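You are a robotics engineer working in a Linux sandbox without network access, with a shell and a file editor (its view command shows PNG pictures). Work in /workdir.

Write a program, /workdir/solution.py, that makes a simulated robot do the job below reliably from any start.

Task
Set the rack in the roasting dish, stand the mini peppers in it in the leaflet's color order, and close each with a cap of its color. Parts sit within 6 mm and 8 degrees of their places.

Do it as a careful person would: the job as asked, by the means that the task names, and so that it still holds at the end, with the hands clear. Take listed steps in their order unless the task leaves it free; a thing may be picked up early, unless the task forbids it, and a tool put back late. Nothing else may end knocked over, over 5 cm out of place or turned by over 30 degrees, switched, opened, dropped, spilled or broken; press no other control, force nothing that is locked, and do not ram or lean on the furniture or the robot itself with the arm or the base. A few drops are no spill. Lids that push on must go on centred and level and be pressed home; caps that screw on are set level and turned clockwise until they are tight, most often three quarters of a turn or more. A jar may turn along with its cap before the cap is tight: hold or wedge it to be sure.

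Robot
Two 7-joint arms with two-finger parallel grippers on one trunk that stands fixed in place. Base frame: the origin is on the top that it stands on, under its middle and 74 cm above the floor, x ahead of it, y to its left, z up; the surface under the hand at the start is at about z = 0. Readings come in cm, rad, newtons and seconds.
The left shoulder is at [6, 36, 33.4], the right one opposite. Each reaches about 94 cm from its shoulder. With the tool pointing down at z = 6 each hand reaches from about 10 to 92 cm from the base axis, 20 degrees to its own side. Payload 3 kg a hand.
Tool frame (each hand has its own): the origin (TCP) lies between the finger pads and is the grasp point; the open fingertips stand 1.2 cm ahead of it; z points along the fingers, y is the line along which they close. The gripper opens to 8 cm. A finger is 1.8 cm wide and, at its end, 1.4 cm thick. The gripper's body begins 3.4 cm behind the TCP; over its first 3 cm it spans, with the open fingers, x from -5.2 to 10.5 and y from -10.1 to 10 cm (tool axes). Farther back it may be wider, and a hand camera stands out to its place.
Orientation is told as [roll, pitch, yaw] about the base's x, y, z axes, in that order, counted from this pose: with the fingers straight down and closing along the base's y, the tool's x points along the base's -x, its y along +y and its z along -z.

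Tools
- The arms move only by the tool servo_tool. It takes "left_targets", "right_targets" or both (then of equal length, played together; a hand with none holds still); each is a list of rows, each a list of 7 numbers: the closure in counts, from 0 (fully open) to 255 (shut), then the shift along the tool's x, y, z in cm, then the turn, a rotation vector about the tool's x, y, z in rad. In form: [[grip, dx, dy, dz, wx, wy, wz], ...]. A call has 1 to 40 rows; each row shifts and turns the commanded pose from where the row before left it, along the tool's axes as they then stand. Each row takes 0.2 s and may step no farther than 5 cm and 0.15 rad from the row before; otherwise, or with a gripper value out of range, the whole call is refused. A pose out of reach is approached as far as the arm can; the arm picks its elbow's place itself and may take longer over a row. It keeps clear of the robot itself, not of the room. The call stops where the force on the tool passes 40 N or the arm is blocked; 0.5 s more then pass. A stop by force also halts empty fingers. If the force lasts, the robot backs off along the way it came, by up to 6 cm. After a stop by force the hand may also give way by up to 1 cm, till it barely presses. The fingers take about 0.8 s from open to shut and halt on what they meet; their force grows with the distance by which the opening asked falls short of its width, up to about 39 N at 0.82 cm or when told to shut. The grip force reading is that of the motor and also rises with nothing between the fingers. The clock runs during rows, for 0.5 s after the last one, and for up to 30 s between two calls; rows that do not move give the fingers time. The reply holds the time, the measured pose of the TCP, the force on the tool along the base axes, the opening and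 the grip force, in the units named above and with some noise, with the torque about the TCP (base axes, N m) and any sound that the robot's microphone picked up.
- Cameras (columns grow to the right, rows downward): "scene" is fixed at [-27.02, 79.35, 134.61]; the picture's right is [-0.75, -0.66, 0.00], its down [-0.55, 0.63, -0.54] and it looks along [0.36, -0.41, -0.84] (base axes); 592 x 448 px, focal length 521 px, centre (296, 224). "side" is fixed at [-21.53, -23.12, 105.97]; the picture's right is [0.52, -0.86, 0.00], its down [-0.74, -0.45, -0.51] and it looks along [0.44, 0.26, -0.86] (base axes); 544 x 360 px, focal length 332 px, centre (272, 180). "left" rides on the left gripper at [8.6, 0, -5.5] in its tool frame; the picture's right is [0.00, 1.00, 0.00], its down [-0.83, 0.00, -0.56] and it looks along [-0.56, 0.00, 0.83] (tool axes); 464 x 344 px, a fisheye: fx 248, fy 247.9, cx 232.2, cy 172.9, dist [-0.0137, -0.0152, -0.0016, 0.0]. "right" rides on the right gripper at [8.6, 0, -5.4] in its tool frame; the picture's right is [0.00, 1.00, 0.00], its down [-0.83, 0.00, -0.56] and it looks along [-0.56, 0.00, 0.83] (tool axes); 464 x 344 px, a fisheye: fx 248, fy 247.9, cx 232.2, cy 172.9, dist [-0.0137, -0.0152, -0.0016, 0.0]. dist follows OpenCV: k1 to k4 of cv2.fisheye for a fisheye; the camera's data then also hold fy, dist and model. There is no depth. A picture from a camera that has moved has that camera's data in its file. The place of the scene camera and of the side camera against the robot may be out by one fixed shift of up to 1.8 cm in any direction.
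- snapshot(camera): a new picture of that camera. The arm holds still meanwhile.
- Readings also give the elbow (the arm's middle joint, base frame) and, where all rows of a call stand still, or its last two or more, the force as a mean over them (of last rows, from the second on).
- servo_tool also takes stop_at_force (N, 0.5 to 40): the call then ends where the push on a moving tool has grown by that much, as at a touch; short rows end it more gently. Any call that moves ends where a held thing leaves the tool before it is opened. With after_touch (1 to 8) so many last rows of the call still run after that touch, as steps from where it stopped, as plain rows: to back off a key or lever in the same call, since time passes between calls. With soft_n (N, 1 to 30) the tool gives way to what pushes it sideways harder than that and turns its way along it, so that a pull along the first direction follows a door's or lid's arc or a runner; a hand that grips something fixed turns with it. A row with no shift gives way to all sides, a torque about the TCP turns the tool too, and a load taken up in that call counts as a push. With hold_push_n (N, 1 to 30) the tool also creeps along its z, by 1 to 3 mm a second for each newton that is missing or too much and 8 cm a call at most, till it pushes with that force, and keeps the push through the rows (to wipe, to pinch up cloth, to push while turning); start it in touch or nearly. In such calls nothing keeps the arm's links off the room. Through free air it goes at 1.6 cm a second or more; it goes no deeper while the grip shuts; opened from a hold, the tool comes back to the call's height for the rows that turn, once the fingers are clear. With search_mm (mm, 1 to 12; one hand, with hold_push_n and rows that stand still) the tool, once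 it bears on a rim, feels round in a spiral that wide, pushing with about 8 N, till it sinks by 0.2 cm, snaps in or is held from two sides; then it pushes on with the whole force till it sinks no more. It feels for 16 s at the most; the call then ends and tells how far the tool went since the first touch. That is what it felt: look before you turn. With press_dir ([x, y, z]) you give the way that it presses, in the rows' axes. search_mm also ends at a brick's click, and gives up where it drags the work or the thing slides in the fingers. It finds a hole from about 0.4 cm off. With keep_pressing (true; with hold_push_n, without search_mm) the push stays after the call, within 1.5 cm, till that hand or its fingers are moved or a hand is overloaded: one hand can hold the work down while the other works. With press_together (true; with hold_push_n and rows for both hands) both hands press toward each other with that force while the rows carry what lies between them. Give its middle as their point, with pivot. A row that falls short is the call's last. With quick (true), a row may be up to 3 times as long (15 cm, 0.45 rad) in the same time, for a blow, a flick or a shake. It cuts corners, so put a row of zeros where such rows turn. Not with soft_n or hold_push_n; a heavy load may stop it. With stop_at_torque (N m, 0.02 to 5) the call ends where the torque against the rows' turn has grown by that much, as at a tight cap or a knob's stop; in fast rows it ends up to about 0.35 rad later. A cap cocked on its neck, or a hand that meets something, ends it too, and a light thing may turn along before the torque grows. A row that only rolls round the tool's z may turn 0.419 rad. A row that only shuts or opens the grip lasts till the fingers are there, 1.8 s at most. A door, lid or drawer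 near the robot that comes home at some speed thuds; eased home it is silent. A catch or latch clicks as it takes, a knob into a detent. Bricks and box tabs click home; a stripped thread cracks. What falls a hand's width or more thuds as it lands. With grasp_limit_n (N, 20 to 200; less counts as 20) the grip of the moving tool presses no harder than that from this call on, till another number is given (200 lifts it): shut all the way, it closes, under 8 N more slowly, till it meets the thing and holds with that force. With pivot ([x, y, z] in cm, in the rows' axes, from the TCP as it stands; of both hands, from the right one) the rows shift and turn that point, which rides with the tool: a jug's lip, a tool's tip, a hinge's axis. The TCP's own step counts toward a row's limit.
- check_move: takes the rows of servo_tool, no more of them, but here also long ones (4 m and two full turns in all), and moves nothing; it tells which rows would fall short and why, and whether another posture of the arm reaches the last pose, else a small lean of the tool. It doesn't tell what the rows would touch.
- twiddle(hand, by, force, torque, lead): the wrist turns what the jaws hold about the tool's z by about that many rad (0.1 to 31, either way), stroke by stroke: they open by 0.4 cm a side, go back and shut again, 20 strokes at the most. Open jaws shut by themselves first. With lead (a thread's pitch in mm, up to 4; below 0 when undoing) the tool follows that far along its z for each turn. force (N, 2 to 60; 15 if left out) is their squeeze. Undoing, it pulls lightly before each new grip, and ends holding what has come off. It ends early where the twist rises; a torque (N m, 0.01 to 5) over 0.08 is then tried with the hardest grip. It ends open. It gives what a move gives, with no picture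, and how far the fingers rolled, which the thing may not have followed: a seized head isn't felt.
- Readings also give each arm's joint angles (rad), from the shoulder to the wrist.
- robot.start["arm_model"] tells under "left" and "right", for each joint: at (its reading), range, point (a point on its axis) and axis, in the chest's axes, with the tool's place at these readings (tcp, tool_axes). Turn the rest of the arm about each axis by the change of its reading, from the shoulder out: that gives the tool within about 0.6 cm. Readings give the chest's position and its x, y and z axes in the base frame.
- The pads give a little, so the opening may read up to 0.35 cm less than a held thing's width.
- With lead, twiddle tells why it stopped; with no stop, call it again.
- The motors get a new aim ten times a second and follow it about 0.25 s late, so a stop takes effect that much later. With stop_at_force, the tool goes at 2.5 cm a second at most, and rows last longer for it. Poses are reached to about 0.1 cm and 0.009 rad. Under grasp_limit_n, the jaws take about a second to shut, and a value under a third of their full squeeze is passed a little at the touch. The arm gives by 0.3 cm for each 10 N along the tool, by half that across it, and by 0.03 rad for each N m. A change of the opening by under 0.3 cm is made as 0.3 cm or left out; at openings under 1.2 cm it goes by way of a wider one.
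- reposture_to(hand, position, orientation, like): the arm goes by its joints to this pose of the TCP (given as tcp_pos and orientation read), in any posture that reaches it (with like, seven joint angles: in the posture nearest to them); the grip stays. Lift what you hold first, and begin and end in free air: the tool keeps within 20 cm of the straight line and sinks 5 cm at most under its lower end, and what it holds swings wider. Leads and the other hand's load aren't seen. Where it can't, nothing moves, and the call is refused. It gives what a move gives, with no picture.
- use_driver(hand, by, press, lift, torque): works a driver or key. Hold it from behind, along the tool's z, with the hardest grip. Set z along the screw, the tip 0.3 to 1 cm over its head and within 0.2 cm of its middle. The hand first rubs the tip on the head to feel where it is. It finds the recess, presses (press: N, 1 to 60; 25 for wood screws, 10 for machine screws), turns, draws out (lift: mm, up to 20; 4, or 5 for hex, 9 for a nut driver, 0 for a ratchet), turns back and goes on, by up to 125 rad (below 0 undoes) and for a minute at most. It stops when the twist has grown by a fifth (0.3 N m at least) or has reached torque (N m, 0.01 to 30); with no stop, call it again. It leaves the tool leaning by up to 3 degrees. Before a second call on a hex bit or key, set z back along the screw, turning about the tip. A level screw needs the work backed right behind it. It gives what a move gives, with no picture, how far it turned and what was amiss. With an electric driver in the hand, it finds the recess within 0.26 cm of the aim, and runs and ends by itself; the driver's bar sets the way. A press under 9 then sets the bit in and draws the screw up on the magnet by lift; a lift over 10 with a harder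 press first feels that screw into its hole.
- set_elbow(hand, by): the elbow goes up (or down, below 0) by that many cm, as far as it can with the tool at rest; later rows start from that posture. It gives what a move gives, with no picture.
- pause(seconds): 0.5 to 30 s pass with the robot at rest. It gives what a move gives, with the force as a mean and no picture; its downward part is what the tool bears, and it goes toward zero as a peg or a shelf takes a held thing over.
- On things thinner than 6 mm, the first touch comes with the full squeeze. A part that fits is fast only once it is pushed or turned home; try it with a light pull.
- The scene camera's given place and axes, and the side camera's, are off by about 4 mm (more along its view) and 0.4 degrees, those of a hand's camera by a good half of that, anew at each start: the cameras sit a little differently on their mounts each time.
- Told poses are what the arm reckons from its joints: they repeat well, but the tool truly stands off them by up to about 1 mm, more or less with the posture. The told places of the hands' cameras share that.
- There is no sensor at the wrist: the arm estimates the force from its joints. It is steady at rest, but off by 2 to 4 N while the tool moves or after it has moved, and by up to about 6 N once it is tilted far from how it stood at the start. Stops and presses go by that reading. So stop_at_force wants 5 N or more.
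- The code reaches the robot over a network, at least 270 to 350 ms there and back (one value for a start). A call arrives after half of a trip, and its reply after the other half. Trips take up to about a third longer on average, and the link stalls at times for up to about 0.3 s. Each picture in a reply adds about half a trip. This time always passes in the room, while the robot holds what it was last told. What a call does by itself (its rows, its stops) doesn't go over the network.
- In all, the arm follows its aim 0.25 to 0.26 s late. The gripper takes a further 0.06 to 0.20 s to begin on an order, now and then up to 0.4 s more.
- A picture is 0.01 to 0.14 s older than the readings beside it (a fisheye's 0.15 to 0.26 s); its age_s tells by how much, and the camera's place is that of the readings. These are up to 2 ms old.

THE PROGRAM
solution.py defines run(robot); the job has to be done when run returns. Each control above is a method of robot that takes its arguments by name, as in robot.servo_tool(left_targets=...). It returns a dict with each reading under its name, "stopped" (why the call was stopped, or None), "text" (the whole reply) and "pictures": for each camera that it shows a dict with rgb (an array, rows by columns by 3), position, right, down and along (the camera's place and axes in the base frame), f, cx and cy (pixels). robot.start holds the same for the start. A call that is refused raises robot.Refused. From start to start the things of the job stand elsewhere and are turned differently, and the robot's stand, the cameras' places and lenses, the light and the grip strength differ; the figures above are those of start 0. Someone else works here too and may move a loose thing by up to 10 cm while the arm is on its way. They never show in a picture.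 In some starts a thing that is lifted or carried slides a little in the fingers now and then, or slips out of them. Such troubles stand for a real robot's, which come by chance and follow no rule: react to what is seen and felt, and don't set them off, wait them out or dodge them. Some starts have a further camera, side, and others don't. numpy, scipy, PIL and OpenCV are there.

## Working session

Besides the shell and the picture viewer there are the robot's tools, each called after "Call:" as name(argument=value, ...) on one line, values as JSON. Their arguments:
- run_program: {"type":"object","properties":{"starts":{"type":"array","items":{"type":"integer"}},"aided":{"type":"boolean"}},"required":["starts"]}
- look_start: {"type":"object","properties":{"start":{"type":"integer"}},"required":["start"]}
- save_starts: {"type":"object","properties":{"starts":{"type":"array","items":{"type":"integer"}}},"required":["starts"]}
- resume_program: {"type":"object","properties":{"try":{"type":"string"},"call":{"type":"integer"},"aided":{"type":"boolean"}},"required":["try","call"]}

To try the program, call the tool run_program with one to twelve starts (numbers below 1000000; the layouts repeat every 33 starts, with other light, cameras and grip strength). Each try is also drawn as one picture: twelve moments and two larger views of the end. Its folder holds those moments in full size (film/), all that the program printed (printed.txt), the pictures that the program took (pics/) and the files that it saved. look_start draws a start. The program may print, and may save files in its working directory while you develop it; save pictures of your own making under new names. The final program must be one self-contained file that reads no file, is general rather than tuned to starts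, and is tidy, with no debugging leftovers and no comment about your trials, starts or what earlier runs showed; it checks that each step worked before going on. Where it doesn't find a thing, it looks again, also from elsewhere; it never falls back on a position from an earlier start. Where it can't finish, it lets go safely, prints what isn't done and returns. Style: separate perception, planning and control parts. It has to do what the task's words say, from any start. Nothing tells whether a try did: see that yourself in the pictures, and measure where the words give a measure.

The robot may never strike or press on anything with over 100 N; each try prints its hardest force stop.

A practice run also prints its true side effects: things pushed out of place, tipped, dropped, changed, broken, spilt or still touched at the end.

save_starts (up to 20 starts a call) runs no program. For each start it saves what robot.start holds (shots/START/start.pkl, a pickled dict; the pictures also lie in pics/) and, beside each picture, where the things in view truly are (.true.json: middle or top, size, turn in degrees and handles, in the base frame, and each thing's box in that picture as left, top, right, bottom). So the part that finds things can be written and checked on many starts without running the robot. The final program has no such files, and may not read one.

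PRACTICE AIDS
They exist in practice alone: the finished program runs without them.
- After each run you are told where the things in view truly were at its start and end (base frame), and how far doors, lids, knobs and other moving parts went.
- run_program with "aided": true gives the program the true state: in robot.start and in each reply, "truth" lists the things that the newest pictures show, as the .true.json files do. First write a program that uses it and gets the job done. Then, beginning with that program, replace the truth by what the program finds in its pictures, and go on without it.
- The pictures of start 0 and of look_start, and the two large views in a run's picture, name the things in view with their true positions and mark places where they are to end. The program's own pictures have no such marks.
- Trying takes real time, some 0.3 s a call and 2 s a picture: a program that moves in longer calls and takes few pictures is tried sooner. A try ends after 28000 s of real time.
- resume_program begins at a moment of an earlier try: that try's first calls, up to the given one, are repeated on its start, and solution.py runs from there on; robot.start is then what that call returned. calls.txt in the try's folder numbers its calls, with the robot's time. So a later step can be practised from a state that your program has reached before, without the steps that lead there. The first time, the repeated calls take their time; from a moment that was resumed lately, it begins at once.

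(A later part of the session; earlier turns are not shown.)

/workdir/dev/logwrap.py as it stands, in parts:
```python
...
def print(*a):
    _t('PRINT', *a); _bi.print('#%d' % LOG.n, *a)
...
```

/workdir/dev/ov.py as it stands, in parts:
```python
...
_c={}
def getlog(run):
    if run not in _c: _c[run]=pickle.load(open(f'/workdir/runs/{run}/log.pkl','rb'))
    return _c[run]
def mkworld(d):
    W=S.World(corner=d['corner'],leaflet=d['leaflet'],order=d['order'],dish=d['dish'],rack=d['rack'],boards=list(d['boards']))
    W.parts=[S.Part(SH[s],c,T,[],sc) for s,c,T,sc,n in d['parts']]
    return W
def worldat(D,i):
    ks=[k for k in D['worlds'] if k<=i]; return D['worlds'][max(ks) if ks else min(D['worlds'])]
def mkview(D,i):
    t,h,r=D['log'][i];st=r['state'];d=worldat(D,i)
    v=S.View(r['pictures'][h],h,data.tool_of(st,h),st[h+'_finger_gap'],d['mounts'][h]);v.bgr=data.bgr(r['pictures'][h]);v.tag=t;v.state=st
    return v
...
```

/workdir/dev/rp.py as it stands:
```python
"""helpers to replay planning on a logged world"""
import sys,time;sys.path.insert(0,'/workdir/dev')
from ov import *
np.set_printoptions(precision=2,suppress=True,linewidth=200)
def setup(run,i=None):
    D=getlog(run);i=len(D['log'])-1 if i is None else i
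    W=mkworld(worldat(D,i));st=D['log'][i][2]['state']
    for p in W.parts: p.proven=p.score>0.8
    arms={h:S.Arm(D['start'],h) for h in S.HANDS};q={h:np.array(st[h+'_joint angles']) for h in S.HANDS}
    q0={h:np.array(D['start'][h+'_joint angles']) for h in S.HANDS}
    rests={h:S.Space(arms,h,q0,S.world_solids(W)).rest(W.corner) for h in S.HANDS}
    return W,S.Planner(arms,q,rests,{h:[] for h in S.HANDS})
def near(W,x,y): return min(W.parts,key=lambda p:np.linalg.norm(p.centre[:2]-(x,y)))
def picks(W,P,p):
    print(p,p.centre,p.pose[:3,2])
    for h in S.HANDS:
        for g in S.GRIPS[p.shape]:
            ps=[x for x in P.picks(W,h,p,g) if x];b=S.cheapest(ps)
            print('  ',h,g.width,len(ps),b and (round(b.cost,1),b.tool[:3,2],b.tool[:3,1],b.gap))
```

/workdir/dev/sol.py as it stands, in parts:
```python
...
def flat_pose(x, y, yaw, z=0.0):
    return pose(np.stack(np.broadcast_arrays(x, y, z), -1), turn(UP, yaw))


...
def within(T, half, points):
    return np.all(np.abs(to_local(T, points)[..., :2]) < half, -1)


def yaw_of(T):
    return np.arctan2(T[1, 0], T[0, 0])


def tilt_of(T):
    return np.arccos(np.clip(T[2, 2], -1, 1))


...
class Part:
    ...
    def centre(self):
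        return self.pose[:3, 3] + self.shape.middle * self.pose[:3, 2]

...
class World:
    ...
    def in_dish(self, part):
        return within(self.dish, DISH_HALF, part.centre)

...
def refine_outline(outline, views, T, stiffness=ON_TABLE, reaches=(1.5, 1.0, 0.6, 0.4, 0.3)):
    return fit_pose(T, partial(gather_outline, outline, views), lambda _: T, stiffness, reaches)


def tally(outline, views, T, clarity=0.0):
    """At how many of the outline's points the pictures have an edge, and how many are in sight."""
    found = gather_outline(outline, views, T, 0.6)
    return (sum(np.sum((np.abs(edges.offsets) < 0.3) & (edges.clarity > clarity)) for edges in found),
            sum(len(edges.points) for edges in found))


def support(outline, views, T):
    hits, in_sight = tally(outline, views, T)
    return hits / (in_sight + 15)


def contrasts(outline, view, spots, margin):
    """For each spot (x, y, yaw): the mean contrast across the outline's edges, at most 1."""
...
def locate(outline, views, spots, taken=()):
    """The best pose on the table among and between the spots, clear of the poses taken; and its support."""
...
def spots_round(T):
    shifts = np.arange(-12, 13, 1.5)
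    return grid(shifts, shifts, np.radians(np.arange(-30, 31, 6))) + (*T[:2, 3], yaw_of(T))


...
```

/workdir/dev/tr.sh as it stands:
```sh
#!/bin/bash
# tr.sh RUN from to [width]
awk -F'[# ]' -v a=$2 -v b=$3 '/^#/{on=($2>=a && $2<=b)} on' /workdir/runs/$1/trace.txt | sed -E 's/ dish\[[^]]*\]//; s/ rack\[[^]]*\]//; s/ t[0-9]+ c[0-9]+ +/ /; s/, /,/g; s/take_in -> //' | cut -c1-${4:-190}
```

```bash
cd /workdir && export OMP_NUM_THREADS=1 && cat src/20_view.py | sed -n 1,180p; cat > dev/q.py <<'E'
from rp import *
D=getlog('019_start32')
true=S.flat_pose(30.6,18.5,np.radians(-83.2)); wrong=S.flat_pose(30.85,16.1,np.radians(-83.6))
for i in (0,1,2,4,5,6,7,8,9,19,20,24,25,51,52):
    v=mkview(D,i); v.frame=v.told
    out=[]
    for T in (true,wrong):
        T=S.refine_outline(S.DISH_EDGES,[v],T,S.STAYS_PUT,(0.6,0.4,0.3))
        out.append((S.tally(S.DISH_EDGES,[v],T),round(S.support(S.DISH_EDGES,[v],T),2),S.contrasts(S.DISH_EDGES,v,np.array([(*T[:2,3],S.yaw_of(T))]),0.7).round(2),S.contrasts(S.DISH_EDGES,v,np.array([(*T[:2,3],S.yaw_of(T))]),1.6).round(2)))
    T,sh=S.locate(S.DISH_EDGES,[v],S.spots_round(wrong))
    print(i,v.hand,*out,None if T is None else T[:2,3],round(sh,2))
E
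cd dev && python3 q.py; cd ..; python3 dev/ov.py 019_start32 3 1.1 1 4 5 7 8 9
```

```text
# ----------------------------------------------------------------------------------------------
# Perception: pictures, edges and the fit of a pose to them
# ----------------------------------------------------------------------------------------------

WARM, YELLOW, GREEN, DULL, HOLLOW, UNSURE = range(6)
LABELS = {"red": WARM, "orange": WARM, "yellow": YELLOW, "green": GREEN}


def ramp(value, low, high):
    return np.clip((value - low) / (high - low), 0.0, 1.0)


def colour_maps(u, v, value):
    """How surely each pixel is red or orange, yellow, green, or none of them.

    u is its share of red over green, v of green over blue. Glare pales a bright skin, while wood
    and stuffing are reddest in the shade; so the bounds go by the pixel's value and by the wood.
    """
    def by_value(*bounds):
        return np.interp(value, (60, 130, 200), bounds)

    wooden = (u > 0.08) & (u < 0.38) & (v > -0.05) & (v < 0.3) & (value > 35)
    wood = np.percentile(u[wooden], 90) if wooden.sum() > 2000 else 0.27
    margins = [np.minimum(u - by_value(0.17, 0.3, 0.55) * v - wood - by_value(0.13, 0.05, -0.06), u - 1.1 * v),
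               np.minimum(v - 0.86 * u - by_value(0.12, 0.11, 0.06), u + 0.19 * v - 0.06),
               np.minimum(0.63 * v - u - by_value(0.09, 0.11, 0.13), 0.06 - u - 0.19 * v)]
    colours = [ramp(margin, -width, width) for margin, width in zip(margins, (0.06, 0.07, 0.07))]
    colours[YELLOW] *= 1 - cv2.dilate(colours[GREEN], np.ones((5, 5))) * (u < 0.12)
    return np.stack(colours + [1 - np.max(colours, 0)]).astype(np.float32)


def finger_hulls(gap):
    """Convex pieces (tool frame) that cover what a hand's camera sees of its own gripper."""
    tip = np.vstack([grid((-1.05, 1.05), (-0.1, 1.6), (1.4,)), grid((-1.2, 1.2), (-0.1, 2.1), (-0.9,))])
    root = np.vstack([grid((-1.2, 1.2), (0.2, 2.1), (-0.6,)), grid((-1.3, 1.3), (1.0, 3.1), (-3.6,))])
    fingers = [(piece + (0, gap / 2, 0)) * (1, side, 1) for piece in (tip, root) for side in (1, -1)]
    return fingers + [grid((-2.3, 2.3), (y, y + 1.5), (-3.15, -6.0)) for y in np.arange(-10.5, 10, 1.5)]


class View:
    """A picture of a hand's fisheye camera, with the maps that things are looked for in.

    Its masks tell where it shows the gripper (blind), a carried part and other parts (crowded).
    """

    def __init__(self, picture, hand, tool, gap, mount, screens=()):
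        axes = np.array([picture["right"], picture["down"], picture["along"]], float).T
        self.hand, self.tool, self.screens = hand, tool, list(screens)
        self.told = pose(picture["position"], Rotation.from_matrix(axes).as_matrix())
        self.frame = self.told @ mount
        self.focal = np.array([picture["f"], picture["fy"]], float)
        self.centre = np.array([picture["cx"], picture["cy"]], float)
        self.lens = np.r_[np.asarray(picture["dist"], float)[::-1], 1.0]

        self.rgb = r, g, b = cv2.split(cv2.GaussianBlur(picture["rgb"].astype(np.float32), (0, 0), 0.7))
        value = np.maximum(np.maximum(r, g), b) + 6
        self.chroma = np.stack([r - g, g - b]) / value
        self.colours = colour_maps(*self.chroma, value)
        self.maps = {"bright": np.log(value), "light": np.log(g + 6), "pale": np.log(b + 6),
                     "warm": np.log((r + 6) / (b + 6))}

        rows, columns = np.indices(value.shape)
        self.blind = (np.hypot(columns - self.centre[0], rows - self.centre[1]) > self.focal[0]).astype(np.uint8)
        self.carried, self.crowded = np.zeros_like(self.blind), np.zeros_like(self.blind)
        for hull in finger_hulls(gap):
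            self.fill(self.blind, apply(tool, hull), 1)

    @property
    def eye(self):
        return self.frame[:3, 3]

    def faces(self, point):
        return dot(unit(point - self.eye), self.frame[:3, 2]) > 0.25

    def screened(self, points):
        """Whether one of the solids that the picture was told of hides each point."""
        rays = np.linspace(self.eye, points, 16)[1:-1]
        return np.any([solid.distance(rays).min(0) < 1.0 for solid in self.screens], axis=0)

    def project(self, points):
        local = to_local(self.frame, points)
        across = np.linalg.norm(local[..., :2], axis=-1, keepdims=True) + 1e-9
        angle = np.arctan2(across, local[..., 2:])
        bent = angle * np.polyval(self.lens, np.minimum(angle, 1.3) ** 2)
        return local[..., :2] / across * bent * self.focal + self.centre

    def meet(self, pixels, height):
        """Where the rays of the pixels meet a level plane."""
        flat = (np.asarray(pixels, float) - self.centre) / self.focal
        bent = angle = np.linalg.norm(flat, axis=-1, keepdims=True) + 1e-9
        for _ in range(5):
            angle = bent / np.polyval(self.lens, angle ** 2)
        rays = np.concatenate([flat / bent * np.sin(angle), np.cos(angle)], -1) @ self.frame[:3, :3].T
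        return self.eye + rays * (height - self.eye[2]) / np.minimum(rays[..., 2:], -1e-3)

    def fill(self, image, points, value):
        """Paint the convex outline of the points."""
        corners = cv2.convexHull(np.round(self.project(points) * 16).astype(np.int32))
        cv2.fillConvexPoly(image, corners, int(value), cv2.LINE_8, 4)


def lookup(image, pixels, outside=0, order=0):
    return map_coordinates(image, (pixels[..., 1], pixels[..., 0]), order=order, cval=outside)


def falls(image, spots):
    """By how much the image falls at each spot of some search lines."""
    return -8.0 * gaussian_filter1d(lookup(image, spots, order=1), 1.6, axis=-1, order=1, mode="nearest")


def edge_offsets(fall, steps):
    """For each search line: where its nearest strong fall is, and how clear that is."""
    best = np.argmax((np.minimum(fall, 0.3 + 0.3 * fall) * np.exp(-(steps / steps[-1]) ** 2))[:, 1:-1], -1) + 1
    rows = np.arange(len(best))
    for _ in range(3):
        best = np.clip(best + np.sign(fall[rows, best + 1] - fall[rows, best - 1]).astype(int)
                       * (np.maximum(fall[rows, best + 1], fall[rows, best - 1]) > fall[rows, best]), 1, len(steps) - 2)
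    before, peak, after = (fall[rows, best + shift] for shift in (-1, 0, 1))
    between = np.clip(0.5 * (before - after) / np.minimum(before - 2 * peak + after, -1e-6), -1, 1)
    return steps[best] + between * (steps[1] - steps[0]), ramp(peak, 0.04, 0.25)


@dataclass
class Edges:
    """Points of a model, and how far (cm, along normal) a picture's edges lie from them."""
    view: View
    points: np.ndarray
    normals: np.ndarray
    offsets: np.ndarray
    clarity: np.ndarray
    weights: np.ndarray

    def levers(self, origin):
        return np.c_[self.normals, np.cross(self.points - origin, self.normals)]


def find_edges(view, points, normals, reach, signal):
    """Search across a contour. normals point out of it and across the line of sight."""
    pixels = view.project(points)
    per_cm = (view.project(points + 0.1 * normals) - pixels) / 0.1
    scale = np.linalg.norm(per_cm, axis=-1)
    half = int(2 * (reach * np.median(scale) + 3))
    steps = np.arange(-half, half + 1) / 2
    offsets, clarity = edge_offsets(signal(pixels[:, None] + steps[:, None] * unit(per_cm)[:, None]), steps)
    return Edges(view, points, normals, offsets / scale, clarity, clarity / (0.15 ** 2 + (1.5 / scale) ** 2))


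def least_squares(rows, offsets, weights, stiffness, pull, reach):
    """The step that best explains the offsets, discounting outliers, against a spring."""
    step = np.zeros(rows.shape[1])
    for width in (2.0, 1.0, 0.6, 0.4):
        trust = weights / (1 + ((offsets - rows @ step) / (width * reach)) ** 2) ** 2
        step = np.linalg.solve(rows.T * trust @ rows + stiffness, rows.T @ (trust * offsets) + stiffness @ pull)
    return step


def difference(T, start):
    """The change that nudged() needs to take the start to the pose."""
    return np.r_[T[:3, 3] - start[:3, 3], Rotation.from_matrix(T[:3, :3] @ start[:3, :3].T).as_rotvec()]


def springs(shift, spin, axes=np.eye(3)):
    """A stiffness that lets a pose move by about so much along and about the given axes."""
    both = np.kron(np.eye(2), axes)
    return both @ np.diag(1 / np.r_[shift, spin] ** 2) @ both.T


def fit_pose(T, gather, anchor, stiffness, reaches):
    """Move a pose onto the edges that gather(pose, reach) finds; springs tie it to anchor(pose)."""
    for reach in reaches:
        found = gather(T, reach)
        if not found:
            break
        T = nudged(T, least_squares(np.vstack([e.levers(T[:3, 3]) for e in found]),
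                                    np.concatenate([e.offsets for e in found]),
                                    np.concatenate([e.weights for e in found]),
                                    stiffness, difference(anchor(T), T), reach))
    return T


0 right ((np.int64(46), 46), np.float64(0.75), array([0.53], dtype=float32), array([0.64], dtype=float32)) ((np.int64(48), 50), np.float64(0.74), array([0.54], dtype=float32), array([0.69], dtype=float32)) [38.14  9.26] 0.28
1 left ((np.int64(74), 98), np.float64(0.65), array([0.87], dtype=float32), array([0.74], dtype=float32)) ((np.int64(76), 98), np.float64(0.67), array([0.7], dtype=float32), array([0.79], dtype=float32)) [30.32 17.82] 0.72
2 left ((np.int64(30), 51), np.float64(0.45), array([0.67], dtype=float32), array([0.7], dtype=float32)) ((np.int64(27), 46), np.float64(0.44), array([0.52], dtype=float32), array([0.51], dtype=float32)) [42.52 28.9 ] 0.25
4 right ((np.int64(58), 73), np.float64(0.66), array([0.77], dtype=float32), array([0.69], dtype=float32)) ((np.int64(32), 79), np.float64(0.34), array([0.65], dtype=float32), array([0.49], dtype=float32)) [29.98 18.78] 0.53
5 right ((np.int64(48), 95), np.float64(0.44), array([0.84], dtype=float32), array([0.7], dtype=float32)) ((np.int64(46), 92), np.float64(0.43), array([0.74], dtype=float32), array([0.51], dtype=float32)) [30.59 18.42] 0.44
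6 right ((np.int64(59), 84), np.float64(0.6), array([0.76], dtype=float32), array([0.69], dtype=float32)) ((np.int64(32), 79), np.float64(0.34), array([0.57], dtype=float32), array([0.48], dtype=float32)) [30.85 18.61] 0.66
7 left ((np.int64(48), 78), np.float64(0.52), array([0.77], dtype=float32), array([0.74], dtype=float32)) ((np.int64(41), 81), np.float64(0.43), array([0.69], dtype=float32), array([0.56], dtype=float32)) [30.26 18.22] 0.84
8 left ((np.int64(77), 98), np.float64(0.68), array([0.75], dtype=float32), array([0.69], dtype=float32)) ((np.int64(78), 95), np.float64(0.71), array([0.68], dtype=float32), array([0.74], dtype=float32)) [30.32 17.78] 0.61
9 left ((np.int64(70), 96), np.float64(0.63), array([0.78], dtype=float32), array([0.72], dtype=float32)) ((np.int64(71), 98), np.float64(0.63), array([0.69], dtype=float32), array([0.7], dtype=float32)) [30.89 18.02] 0.72
19 right ((np.int64(75), 98), np.float64(0.66), array([0.97], dtype=float32), array([0.82], dtype=float32)) ((np.int64(79), 96), np.float64(0.71), array([0.79], dtype=float32), array([0.57], dtype=float32)) [30.55 18.34] 0.69
20 right ((np.int64(44), 54), np.float64(0.64), array([0.85], dtype=float32), array([0.97], dtype=float32)) ((np.int64(36), 60), np.float64(0.48), array([0.55], dtype=float32), array([0.5], dtype=float32)) [30.46 18.39] 0.64
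24 right ((np.int64(80), 98), np.float64(0.71), array([0.97], dtype=float32), array([0.84], dtype=float32)) ((np.int64(82), 96), np.float64(0.74), array([0.77], dtype=float32), array([0.58], dtype=float32)) [30.55 18.34] 0.71
25 right ((np.int64(44), 54), np.float64(0.64), array([0.86], dtype=float32), array([0.97], dtype=float32)) ((np.int64(35), 60), np.float64(0.47), array([0.56], dtype=float32), array([0.49], dtype=float32)) [30.47 18.39] 0.64
51 right ((np.int64(81), 92), np.float64(0.76), array([0.88], dtype=float32), array([0.8], dtype=float32)) ((np.int64(67), 98), np.float64(0.59), array([0.67], dtype=float32), array([0.63], dtype=float32)) [30.79 18.36] 0.74
52 right ((np.int64(47), 60), np.float64(0.63), array([0.84], dtype=float32), array([0.95], dtype=float32)) ((np.int64(40), 66), np.float64(0.49), array([0.55], dtype=float32), array([0.5], dtype=float32)) [30.43 18.43] 0.63
```

View /workdir/view/a.png

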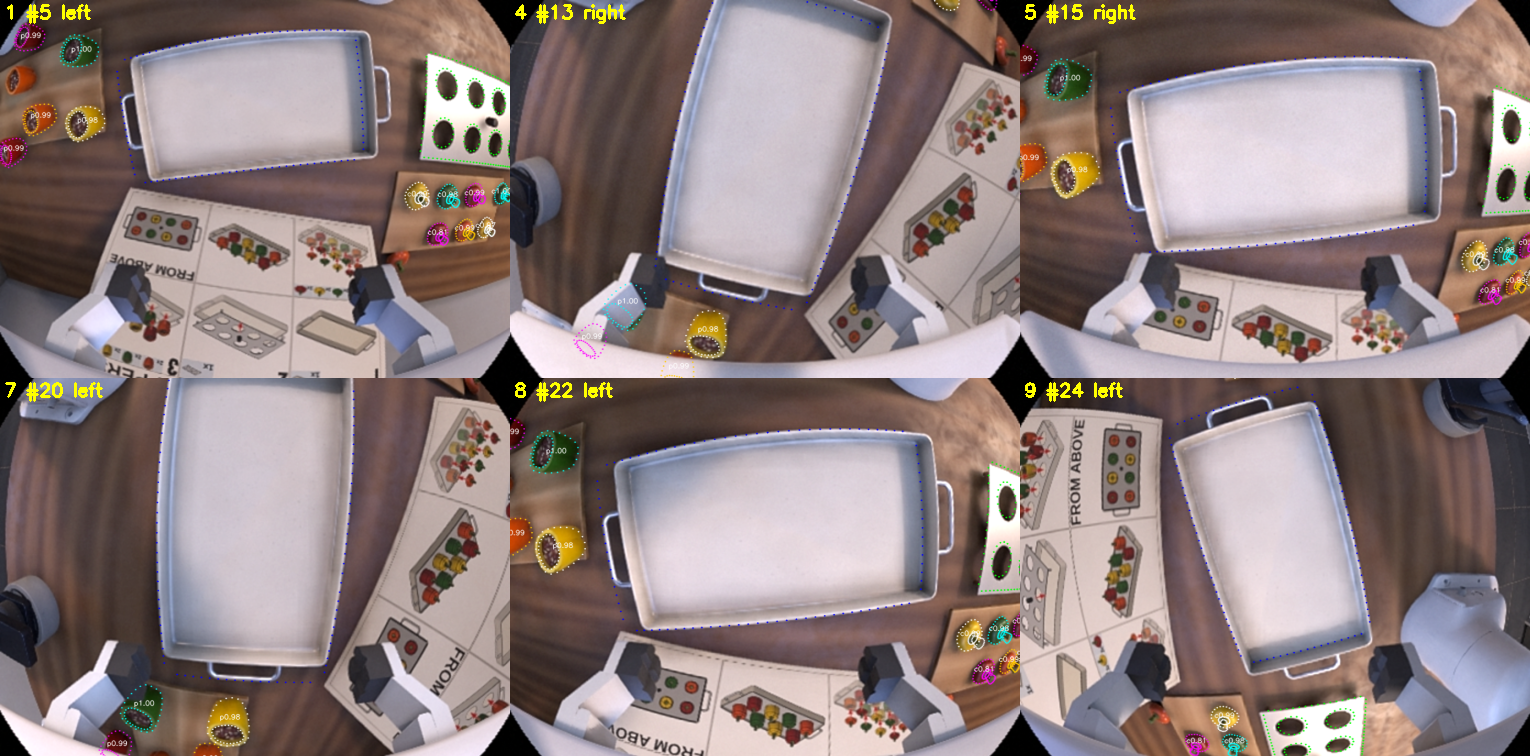

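```bash
cd /workdir && export OMP_NUM_THREADS=1 && python3 dev/ov.py 019_start32 3 1.2 93 95 96 97 98 120; python3 - <<'E'
import sys;sys.path.insert(0,'/workdir/dev')
from rp import *
D=getlog('019_start32')
for i in (92,93,94,95,96,97,98,99,100,101,118,119,120):
    W=mkworld(worldat(D,i))
    print(i,[ (str(p),p.centre.round(2).tolist(),round(np.degrees(S.tilt_of(p.pose))),round(float(p.score),2)) for p in W.parts if np.linalg.norm(p.centre[:2]-(33.5,30.9))<3])
E
```

```text
92 [('red pepper', [33.49, 30.82, 3.29], 0, 0.93)]
93 [('red pepper', [33.49, 30.82, 3.29], 0, 0.93), ('red cap', [33.36, 30.68, 6.54], 2, 0.99)]
94 [('red pepper', [33.49, 30.82, 3.29], 0, 0.93), ('red cap', [32.18, 29.24, 6.53], 0, 0.97)]
95 [('red pepper', [33.49, 30.82, 3.29], 0, 0.93), ('red cap', [32.18, 29.24, 6.53], 0, 0.64)]
96 [('red pepper', [33.49, 30.82, 3.29], 0, 0.84)]
97 [('red pepper', [33.49, 30.82, 3.29], 0, 0.76)]
98 [('red pepper', [33.49, 30.82, 3.29], 0, 0.76)]
99 [('red pepper', [33.49, 30.82, 3.29], 0, 0.76)]
100 [('red pepper', [33.49, 30.82, 3.29], 0, 0.76)]
101 [('red pepper', [33.49, 30.82, 3.29], 0, 0.76)]
118 [('red pepper', [33.26, 30.74, 5.43], 177, 0.91)]
119 [('red pepper', [33.44, 30.55, 4.61], 174, 0.87)]
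120 [('red pepper', [33.47, 30.58, 4.65], 174, 0.85)]
```

View /workdir/view/a.png

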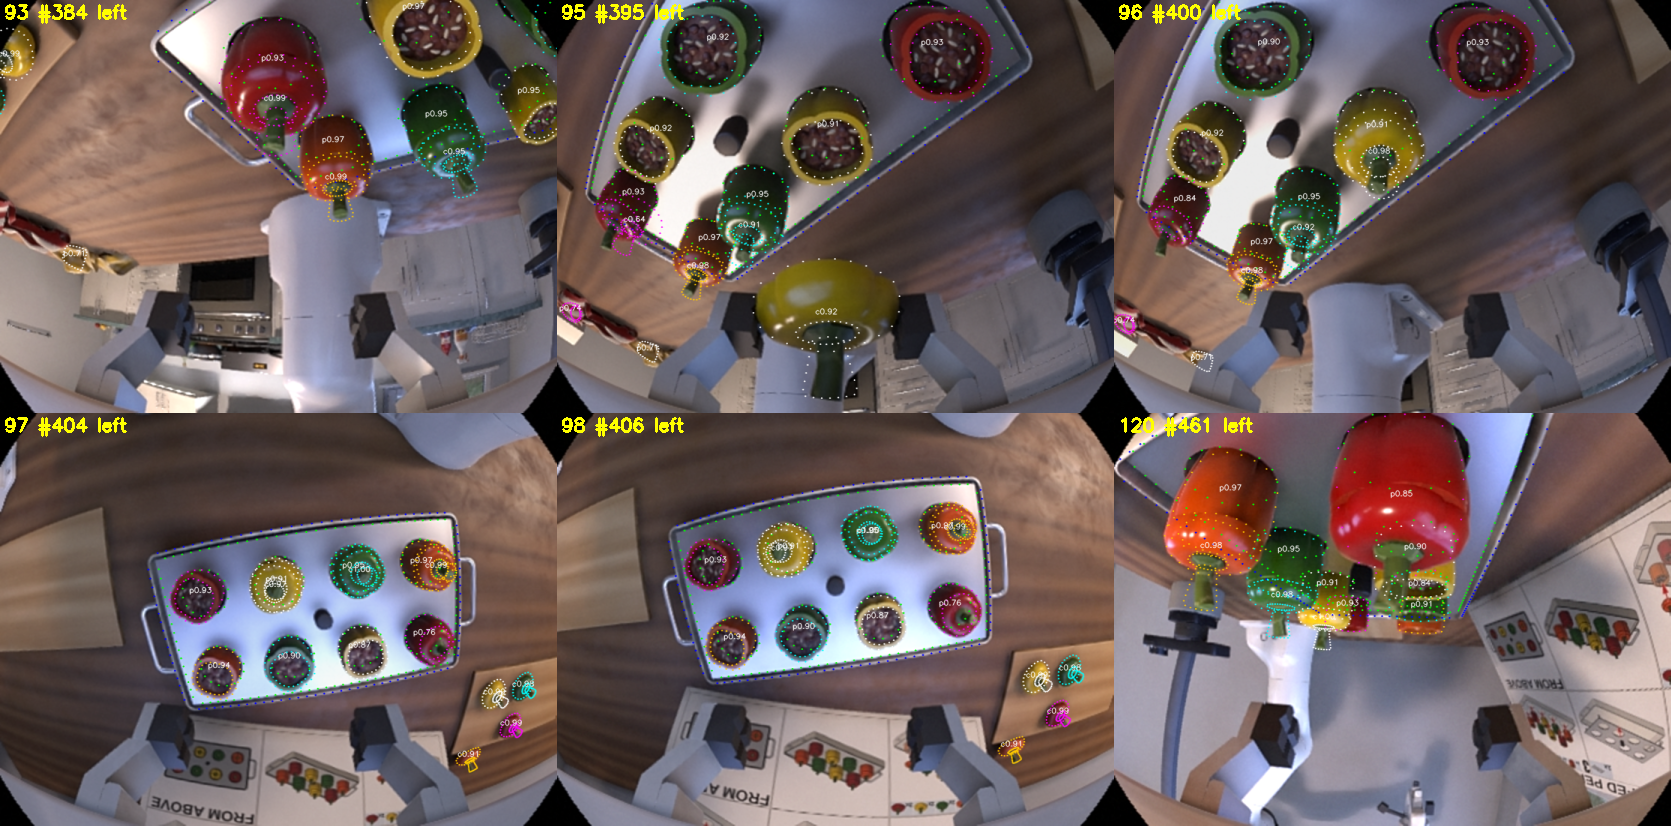

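```bash
cd /workdir && export OMP_NUM_THREADS=1 && ls runs | tr '\n' ' '; cat > dev/q.py <<'E'
from rp import *
import glob,os,ov
for run in sorted(glob.glob('/workdir/runs/01[4-9]*')):
    run=os.path.basename(run)
    try: D=getlog(run)
    except Exception as e: continue
    bad={};worst=[0,0]
    for i,(t,h,r) in enumerate(D['log']):
        tr=r.get('truth') or r['state'].get('truth') or []
        d=worldat(D,i);W=mkworld(d)
        for x in tr:
            if 'cap' in x['name'] and 5.5<x['centre'][2]<9.5 and W.dish is not None and S.within(W.dish,S.DISH_HALF,np.array(x['centre'])):
                if x['tilt']>2 or abs(x['centre'][2]-7.3)>0.15: bad.setdefault(x['name'],[]).append((i,x['centre'][2],x['tilt']))
        for p in W.parts:
            if p.shape is S.CAP and 5.5<p.centre[2]<8 and W.in_dish(p):
                pep=[q for q in W.parts if q.shape is S.PEPPER]
                off=min(np.linalg.norm(q.centre[:2]-p.centre[:2]) for q in pep)
                worst=[max(worst[0],round(np.degrees(S.tilt_of(p.pose)))),max(worst[1],round(off,2))]
    print(run,worst,{k:(len(v),v[0],v[-1]) for k,v in bad.items()})
    ov._c.clear()
E
cd dev && python3 q.py; cat build.py; sed -n 1,200p logwrap.py
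```

```text
003_start6 004_start6 005_start6 006_start6 007_start17 007_start4 008_start0 008_start1 008_start12 008_start19 008_start23 008_start28 008_start31 008_start9 009_start0 010_start0 011_start0 012_start0 013_start0 013_start1 014_start17 014_start28 014_start4 014_start6 015_start17 015_start19 015_start28 015_start4 016_start10 016_start17 016_start2 016_start3 016_start5 016_start7 016_start8 016_start9 017_start11 017_start12 017_start13 017_start5 017_start7 017_start8 018_start14 018_start15 018_start16 018_start18 018_start20 018_start21 018_start22 018_start23 019_start24 019_start25 019_start26 019_start27 019_start29 019_start30 019_start31 019_start32 014_start17 [0, 0] {}
014_start28 [0, 0] {}
014_start4 [0, 0] {}
014_start6 [6, np.float64(0.28)] {}
015_start17 [0, 0] {}
015_start19 [7, np.float64(0.23)] {}
015_start28 [7, np.float64(0.23)] {}
015_start4 [6, np.float64(0.27)] {}
016_start10 [10, np.float64(0.54)] {}
016_start17 [4, np.float64(0.28)] {}
016_start2 [5, np.float64(0.26)] {}
016_start3 [19, np.float64(0.71)] {'green pepper cap': (16, (53, 7.7, 11), (68, 7.7, 11)), 'yellow pepper cap': (4, (79, 7.7, 13), (82, 7.7, 13))}
import sys,glob
s=''.join(open(f).read() for f in sorted(glob.glob('/workdir/src/*.py'))).rstrip('\n')+'\n'
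open('/workdir/dev/sol.py','w').write(s)
if len(sys.argv)>1:
    for f in sys.argv[1:]:
        if f!='final': s+='\n\n'+open(f'/workdir/dev/{f}.py').read()
    open('/workdir/solution.py','w').write(s)
import pickle as _pk, time as _tm, traceback as _tb, builtins as _bi
_run = run
_OUT = []
def _t(*a):
    _OUT.append('#%d t%.0f c%.0f ' % (LOG.n, LOG.state['t'], _tm.process_time() - _T0) + ' '.join(str(x) for x in a))
def print(*a):
    _t('PRINT', *a); _bi.print('#%d' % LOG.n, *a)
def _r(x, n=1): return np.round(np.asarray(x, float), n).tolist()
def _p(p): return '%s c%s tilt%.0f s%.2f v%d' % (p, _r(p.centre, 2), np.degrees(tilt_of(p.pose)), p.score, len(p.views)) + ('' if p.proven else ' UNPROVEN')
def _stop(s): return '%s tcp%s z%s cost%.1f' % (s.hand, _r(s.tool[:3, 3]), _r(s.tool[:3, 2], 2), s.cost)
class _Logged:
    def __init__(s, r):
        s._r = r; s.start = r.start; s.Refused = r.Refused; s.log = []; s.state = r.start; s.n = 0; s.worlds = {}; s.qs = {}; s.likes = {}
    def __getattr__(s, name):
        def call(**kw):
            s.n += 1
            if 'like' in kw: s.likes[s.n] = kw['like']
            try: rep = getattr(s._r, name)(**kw)
            except s.Refused as e:
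                _t('REFUSED', name, kw.get('hand'), _r(kw.get('position', 0)), _r(kw.get('like', 0), 2), e); raise
            if 'left_tcp_pos' in rep: s.state = rep; s.qs[s.n] = {h: rep[h + '_joint angles'] for h in HANDS}
            h = kw.get('hand') or kw.get('camera') or ('left' if 'left_targets' in kw else 'right')
            if name != 'snapshot':
                _t('  ', name[:5], h, _r(rep[h + '_tcp_pos'], 2), 'gap', rep[h + '_finger_gap'], 'F', _r(rep[h + '_ft_force']),
                   {k: v for k, v in kw.items() if k not in ('left_targets', 'right_targets', 'hand', 'position', 'orientation', 'like')} or '',
                   'dq%s' % _r(np.array(rep[h + '_joint angles']) - kw['like'], 1) if 'like' in kw and np.abs(np.array(rep[h + '_joint angles']) - kw['like']).max() > 0.15 else '',
                   'STOP ' + rep['stopped'][:150] if rep.get('stopped') else '')
            extra = [l for l in rep['text'].split('\n') if not l.startswith(('left', 'right', 'chest', 't:', 'head', 'taken', 'stopped', 'stops so far', 'hardest press'))]
            if extra: _t('TEXT', extra)
            if name == 'snapshot':
                rep['state'] = {k: v for k, v in s.state.items() if k not in ('pictures', 'truth', 'text', 'arm_model')}
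                s.log.append(('#%d' % s.n, kw['camera'], rep))
            return rep
        return call
def _wrap(cls, name, before=None, after=None):
    f = getattr(cls, name)
    def g(self, *a, **k):
        m = before and before(self, *a, **k)
        if m is not None: _t(name, m)
        out = f(self, *a, **k)
        if after:
            m = after(self, out, *a, **k)
            if m is not None: _t(name, '->', m)
        return out
    setattr(cls, name, g)
def _dump(job):
    w = job.world
    return dict(corner=w.corner, leaflet=w.leaflet, order=w.order, dish=w.dish, rack=w.rack, boards=list(w.boards), mounts=dict(job.mounts),
                parts=[(p.shape.name, p.colour, p.pose, p.score, len(p.views)) for p in w.parts],
                load=job.load and (job.load.part.shape.name, job.load.part.colour, job.carried().pose, job.load.part.score))
def _after_look(job, view, *a, **k):
    LOG.worlds[len(LOG.log) - 1] = _dump(job); w = job.world
    m = 'pic%d %dP %dC dish%s' % (len(LOG.log) - 1, sum(p.shape is PEPPER for p in w.parts), sum(p.shape is CAP for p in w.parts), _r([*w.dish[:2, 3], np.degrees(yaw_of(w.dish))], 2))
    if w.rack is not None: m += ' rack%s' % _r([*w.rack[:3, 3], np.degrees(yaw_of(w.rack))], 2)
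    if job.load: m += ' LOAD ' + _p(job.carried()) + ' intool%s' % _r(job.load.in_tool[:3, 3], 2)
    return m
_wrap(Job, 'take_in', after=_after_look)
_wrap(Job, 'clear_up', before=lambda j: str(j.world.doubts) + _after_look(j, None) if j.world.doubts else None)
_wrap(Job, 'survey', after=lambda j, o: '\n   '.join([str(j.world.order)] + [_p(p) for p in j.world.parts]))
_wrap(Job, 'take', before=lambda j, t, *a: _p(t.part) + ' | ' + _stop(t.pick) + ' | ' + _stop(t.place))
_wrap(Job, 'release', before=lambda j, *a: _p(j.carried()))
_wrap(Job, 'plan_place', after=lambda j, o, *a: _stop(o) if o else 'None')
_wrap(Job, 'search', before=lambda j, *a: '')
_wrap(Planner, 'next_move', after=lambda j, o, *a: o and '%s hole %s cost %.1f' % (o.transfer.part, o.hole, o.transfer.cost))
_wrap(Job, 'stand_back', before=lambda j: '\n   '.join([''] + [_p(p) for p in j.world.parts]))
def run(robot):
    global LOG, _T0
    LOG = _Logged(robot); _T0 = _tm.process_time()
    try: _run(LOG)
    except Exception: print(_tb.format_exc()[-1200:])
    finally:
        _pk.dump(dict(start=robot.start, log=LOG.log, worlds=LOG.worlds, qs=LOG.qs, likes=LOG.likes), open('log.pkl', 'wb')); open('trace.txt', 'w').write('\n'.join(_OUT) + '\n')
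        _bi.print('cpu %.0f' % (_tm.process_time() - _T0), 'pics', len(LOG.log), 't', LOG.state['t'])Traceback (most recent call last):
  File "/workdir/dev/q.py", line 10, in <module>
    d=worldat(D,i);W=mkworld(d)
  File "/workdir/dev/ov.py", line 15, in worldat
    ks=[k for k in D['worlds'] if k<=i]; return D['worlds'][max(ks) if ks else min(D['worlds'])]
                                                                               ~~~^^^^^^^^^^^^^
ValueError: min() iterable argument is empty
```

```bash
cd /workdir/dev && export OMP_NUM_THREADS=1 && sed -i "s/    bad={};worst=\[0,0\]/    bad={};worst=[0,0]\n    if not D['worlds'] or run<'016_start3': continue/" q.py && python3 q.py
```

```text
016_start3 [19, np.float64(0.71)] {'green pepper cap': (16, (53, 7.7, 11), (68, 7.7, 11)), 'yellow pepper cap': (4, (79, 7.7, 13), (82, 7.7, 13))}
016_start7 [8, np.float64(0.26)] {}
016_start9 [6, np.float64(0.27)] {}
017_start11 [7, np.float64(0.3)] {}
017_start12 [5, np.float64(0.4)] {}
017_start13 [7, np.float64(0.29)] {}
017_start5 [6, np.float64(0.35)] {}
017_start7 [7, np.float64(0.31)] {}
017_start8 [5, np.float64(0.21)] {}
018_start14 [5, np.float64(0.24)] {}
018_start15 [4, np.float64(0.32)] {}
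018_start16 [5, np.float64(0.22)] {}
018_start18 [5, np.float64(0.37)] {}
018_start20 [7, np.float64(0.4)] {}
018_start21 [8, np.float64(0.23)] {}
018_start22 [5, np.float64(0.3)] {}
018_start23 [3, np.float64(0.34)] {}
019_start24 [5, np.float64(0.38)] {}
019_start25 [10, np.float64(0.3)] {}
019_start26 [5, np.float64(0.29)] {}
019_start27 [33, np.float64(0.96)] {'green pepper cap': (16, (76, 7.8, 17), (91, 7.8, 17))}
019_start29 [4, np.float64(0.39)] {}
019_start30 [4, np.float64(0.21)] {}
019_start31 [5, np.float64(0.29)] {}
019_start32 [5, np.float64(2.05)] {}
```

```bash
cd /workdir && export OMP_NUM_THREADS=1 && cat runs/016_start3/printed.txt; grep -nE "pic5[1-4] |pic6[6-9] |pic7[0-1] |pic7[7-9] |pic8[0-5] " runs/016_start3/trace.txt | cut -c1-40; python3 - <<'E'
import sys;sys.path.insert(0,'/workdir/dev')
from rp import *
D=getlog('016_start3')
print([(i,D['log'][i][0]) for i in (52,53,68,69,70,78,79,82,83,84)])
E
```

```text
#76 Trying again: the green pepper could not be set down there.
#250 Trying again: the left arm found no free way.
#392 The job is done.
cpu 87 pics 96 t 823.9
292:#213 t461 c55 take_in -> pic51 9P 8C
300:#219 t475 c56 take_in -> pic52 9P 7C
307:#224 t485 c56 take_in -> pic53 9P 8C
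311:#227 t492 c57 take_in -> pic54 9P 8C
376:#276 t589 c67 take_in -> pic66 9P 7C
383:#281 t599 c67 take_in -> pic67 9P 8C
387:#284 t605 c69 take_in -> pic68 9P 8C
395:#290 t618 c70 take_in -> pic69 9P 7C
402:#295 t628 c70 take_in -> pic70 9P 8C
406:#298 t633 c71 take_in -> pic71 9P 8C
426:#314 t660 c75 take_in -> pic77 9P 7C
429:#316 t662 c75 take_in -> pic78 9P 7C
436:#321 t672 c75 take_in -> pic79 9P 8C
440:#324 t677 c77 take_in -> pic80 9P 8C
442:#326 t680 c77 take_in -> pic81 9P 8C
444:#328 t683 c78 take_in -> pic82 9P 8C
452:#334 t696 c79 take_in -> pic83 9P 7C
459:#339 t706 c79 take_in -> pic84 9P 8C
464:#343 t714 c80 take_in -> pic85 9P 8C
[(52, '#219'), (53, '#224'), (68, '#284'), (69, '#290'), (70, '#295'), (78, '#316'), (79, '#321'), (82, '#328'), (83, '#334'), (84, '#339')]
```

```bash
cd /workdir && export OMP_NUM_THREADS=1 && dev/tr.sh 016_start3 217 224 150; dev/tr.sh 016_start3 281 295 170| grep -v repos;  dev/tr.sh 016_start3 314 339 170 | grep -v repos; python3 dev/ov.py 016_start3 3 1.2 52 53 68 78 79 82
```

```text
#217 servo left [46.05,54.5,11.79] gap 4.49 F [0.3,-1.4,-3.8]   
#217 plan_place -> left tcp[25.1,22.4,7.1] z[-0.39,0.3,-0.87] cost3.0
#218 repos left [25.04,22.41,16.12] gap 4.49 F [-0.3,-1.6,-1.9]   
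#219 pic52 9P 7C LOAD green cap c[25.08,22.48,15.47] tilt2 s0.96 v1 intool[-0.92,0.05,1.61]
#219 plan_place -> left tcp[25.0,22.3,7.2] z[-0.29,0.42,-0.86] cost2.2
#220 servo left [25.11,22.32,14.47] gap 4.49 F [-0.9,-1.1,-2.5]   
#221 servo left [24.89,22.29,7.72] gap 4.49 F [-1.6,-2.3,-1.8] {'stop_at_force': 8.0}  STOP stopped in row 18 (left hand): the force on the tool chang
#221 release green cap c[24.96,22.36,7.07] tilt0 s0.96 v1
#222 servo left [24.9,22.32,7.73] gap 5.7 F [-1.6,-2.2,-1.6]   
#223 servo left [24.87,22.27,16.76] gap 5.7 F [-0.2,-0.4,-2.8]   
#224 pic53 9P 8C
#224 next_move -> red cap hole 3 cost 4.1
#281 pic67 9P 8C
#281 next_move -> green cap hole 6 cost 3.9
#283 servo left [25.11,22.4,16.82] gap 7.04 F [0.5,-3.8,-2.3]   
#284 pic68 9P 8C
#284 take green cap c[25.07,22.36,7.19] tilt4 s0.97 v3 | left tcp[25.1,22.4,7.9] z[-0.31,0.47,-0.83] cost0.8 | left tcp[25.1,22.4,7.2] z[-0.4,0.31,-0.87] cost0.9
#285 servo left [25.04,22.29,13.87] gap 7.04 F [0.0,-1.7,-3.2]   
#286 servo left [25.03,22.32,7.94] gap 7.04 F [-1.3,-2.2,-2.5] {'stop_at_force': 8.0}  
#287 servo left [25.02,22.32,7.92] gap 4.51 F [-1.2,-2.3,-2.2] {'grasp_limit_n': 20}  
#288 servo left [24.98,22.4,16.93] gap 4.51 F [0.2,-1.9,-2.9]   
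#288 plan_place -> left tcp[25.1,22.4,7.2] z[-0.4,0.31,-0.87] cost1.0
#290 pic69 9P 7C LOAD green cap c[25.21,22.36,15.25] tilt5 s0.96 v1 intool[1.12,-0.01,1.84]
#290 plan_place -> left tcp[25.3,22.0,7.4] z[-0.39,0.2,-0.9] cost1.0
#291 servo left [25.21,22.01,14.78] gap 4.51 F [-1.3,-2.6,-2.8]   
#292 servo left [25.31,21.91,7.67] gap 4.51 F [-0.6,-0.8,-3.5] {'stop_at_force': 8.0}  
#292 release green cap c[25.53,21.92,6.72] tilt0 s0.96 v1
#293 servo left [25.31,21.91,7.68] gap 5.7 F [-0.7,-0.8,-3.2]   
#294 servo left [25.37,21.85,16.71] gap 5.7 F [-0.2,-0.8,-2.8]   
#295 pic70 9P 8C
#295 next_move -> yellow cap hole 2 cost 2.5
#314 pic77 9P 7C LOAD yellow cap c[34.05,23.01,15.25] tilt6 s0.92 v1 intool[1.07,0.01,1.95]
#314 plan_place -> left tcp[34.0,23.0,7.5] z[-0.38,0.18,-0.91] cost0.9
#316 pic78 9P 7C LOAD yellow cap c[34.2,22.98,15.77] tilt6 s0.94 v1 intool[0.86,-0.01,1.72]
#316 plan_place -> left tcp[34.0,23.1,7.2] z[-0.25,0.22,-0.94] cost0.9
#317 servo left [33.92,23.08,14.54] gap 4.47 F [-1.0,-0.8,-2.4]   
#318 servo left [33.88,22.99,7.75] gap 4.47 F [-1.2,-2.1,-0.7] {'stop_at_force': 8.0}  STOP stopped in row 18 (left hand): the force on the tool changed by as much as was
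#318 release yellow cap c[34.09,22.88,7.05] tilt0 s0.94 v1
#319 servo left [33.88,22.99,7.75] gap 5.65 F [-1.2,-2.2,-0.6]   
#320 servo left [33.91,22.96,16.73] gap 5.65 F [-0.5,-1.8,-3.9]   
#321 pic79 9P 8C
#321 next_move -> yellow cap hole 2 cost 1.6
#323 servo left [33.83,23.26,16.37] gap 6.95 F [-1.2,-1.1,-3.6]   
#324 pic80 9P 8C
#326 pic81 9P 8C
#328 pic82 9P 8C
#328 take yellow cap c[33.78,23.33,6.99] tilt17 s0.98 v2 | left tcp[33.9,23.2,7.6] z[-0.41,0.45,-0.8] cost0.8 | left tcp[34.2,23.0,7.1] z[-0.27,0.21,-0.94] cost0.7
#329 servo left [33.9,23.24,13.6] gap 6.95 F [-0.6,-2.3,-3.4]   
#330 servo left [33.91,23.22,7.55] gap 6.95 F [-0.1,-1.5,-2.2] {'stop_at_force': 8.0}  
#331 servo left [33.91,23.21,7.54] gap 4.49 F [-0.2,-1.5,-1.9] {'grasp_limit_n': 20}  
#332 servo left [33.96,23.21,16.55] gap 4.44 F [-0.3,-2.1,-3.5]   
#332 plan_place -> left tcp[34.2,23.0,7.1] z[-0.27,0.21,-0.94] cost1.9
#334 pic83 9P 7C LOAD yellow cap c[34.1,23.09,15.51] tilt3 s0.94 v1 intool[0.58,-0.0,1.65]
#334 plan_place -> left tcp[34.3,22.9,7.0] z[-0.3,0.26,-0.92] cost0.9
#335 servo left [34.35,22.86,14.35] gap 4.44 F [-2.3,-2.1,-2.9]   
#336 servo left [34.31,22.88,7.46] gap 4.44 F [-2.2,-1.4,0.2] {'stop_at_force': 8.0}  
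#336 release yellow cap c[34.24,22.99,6.92] tilt0 s0.94 v1
#337 servo left [34.32,22.88,7.37] gap 5.65 F [-1.4,-0.8,-0.4]   
#338 servo left [34.26,22.87,16.39] gap 5.65 F [-0.6,-0.9,-2.5]   
#339 pic84 9P 8C
#339 next_move -> green cap hole 1 cost 2.3
```

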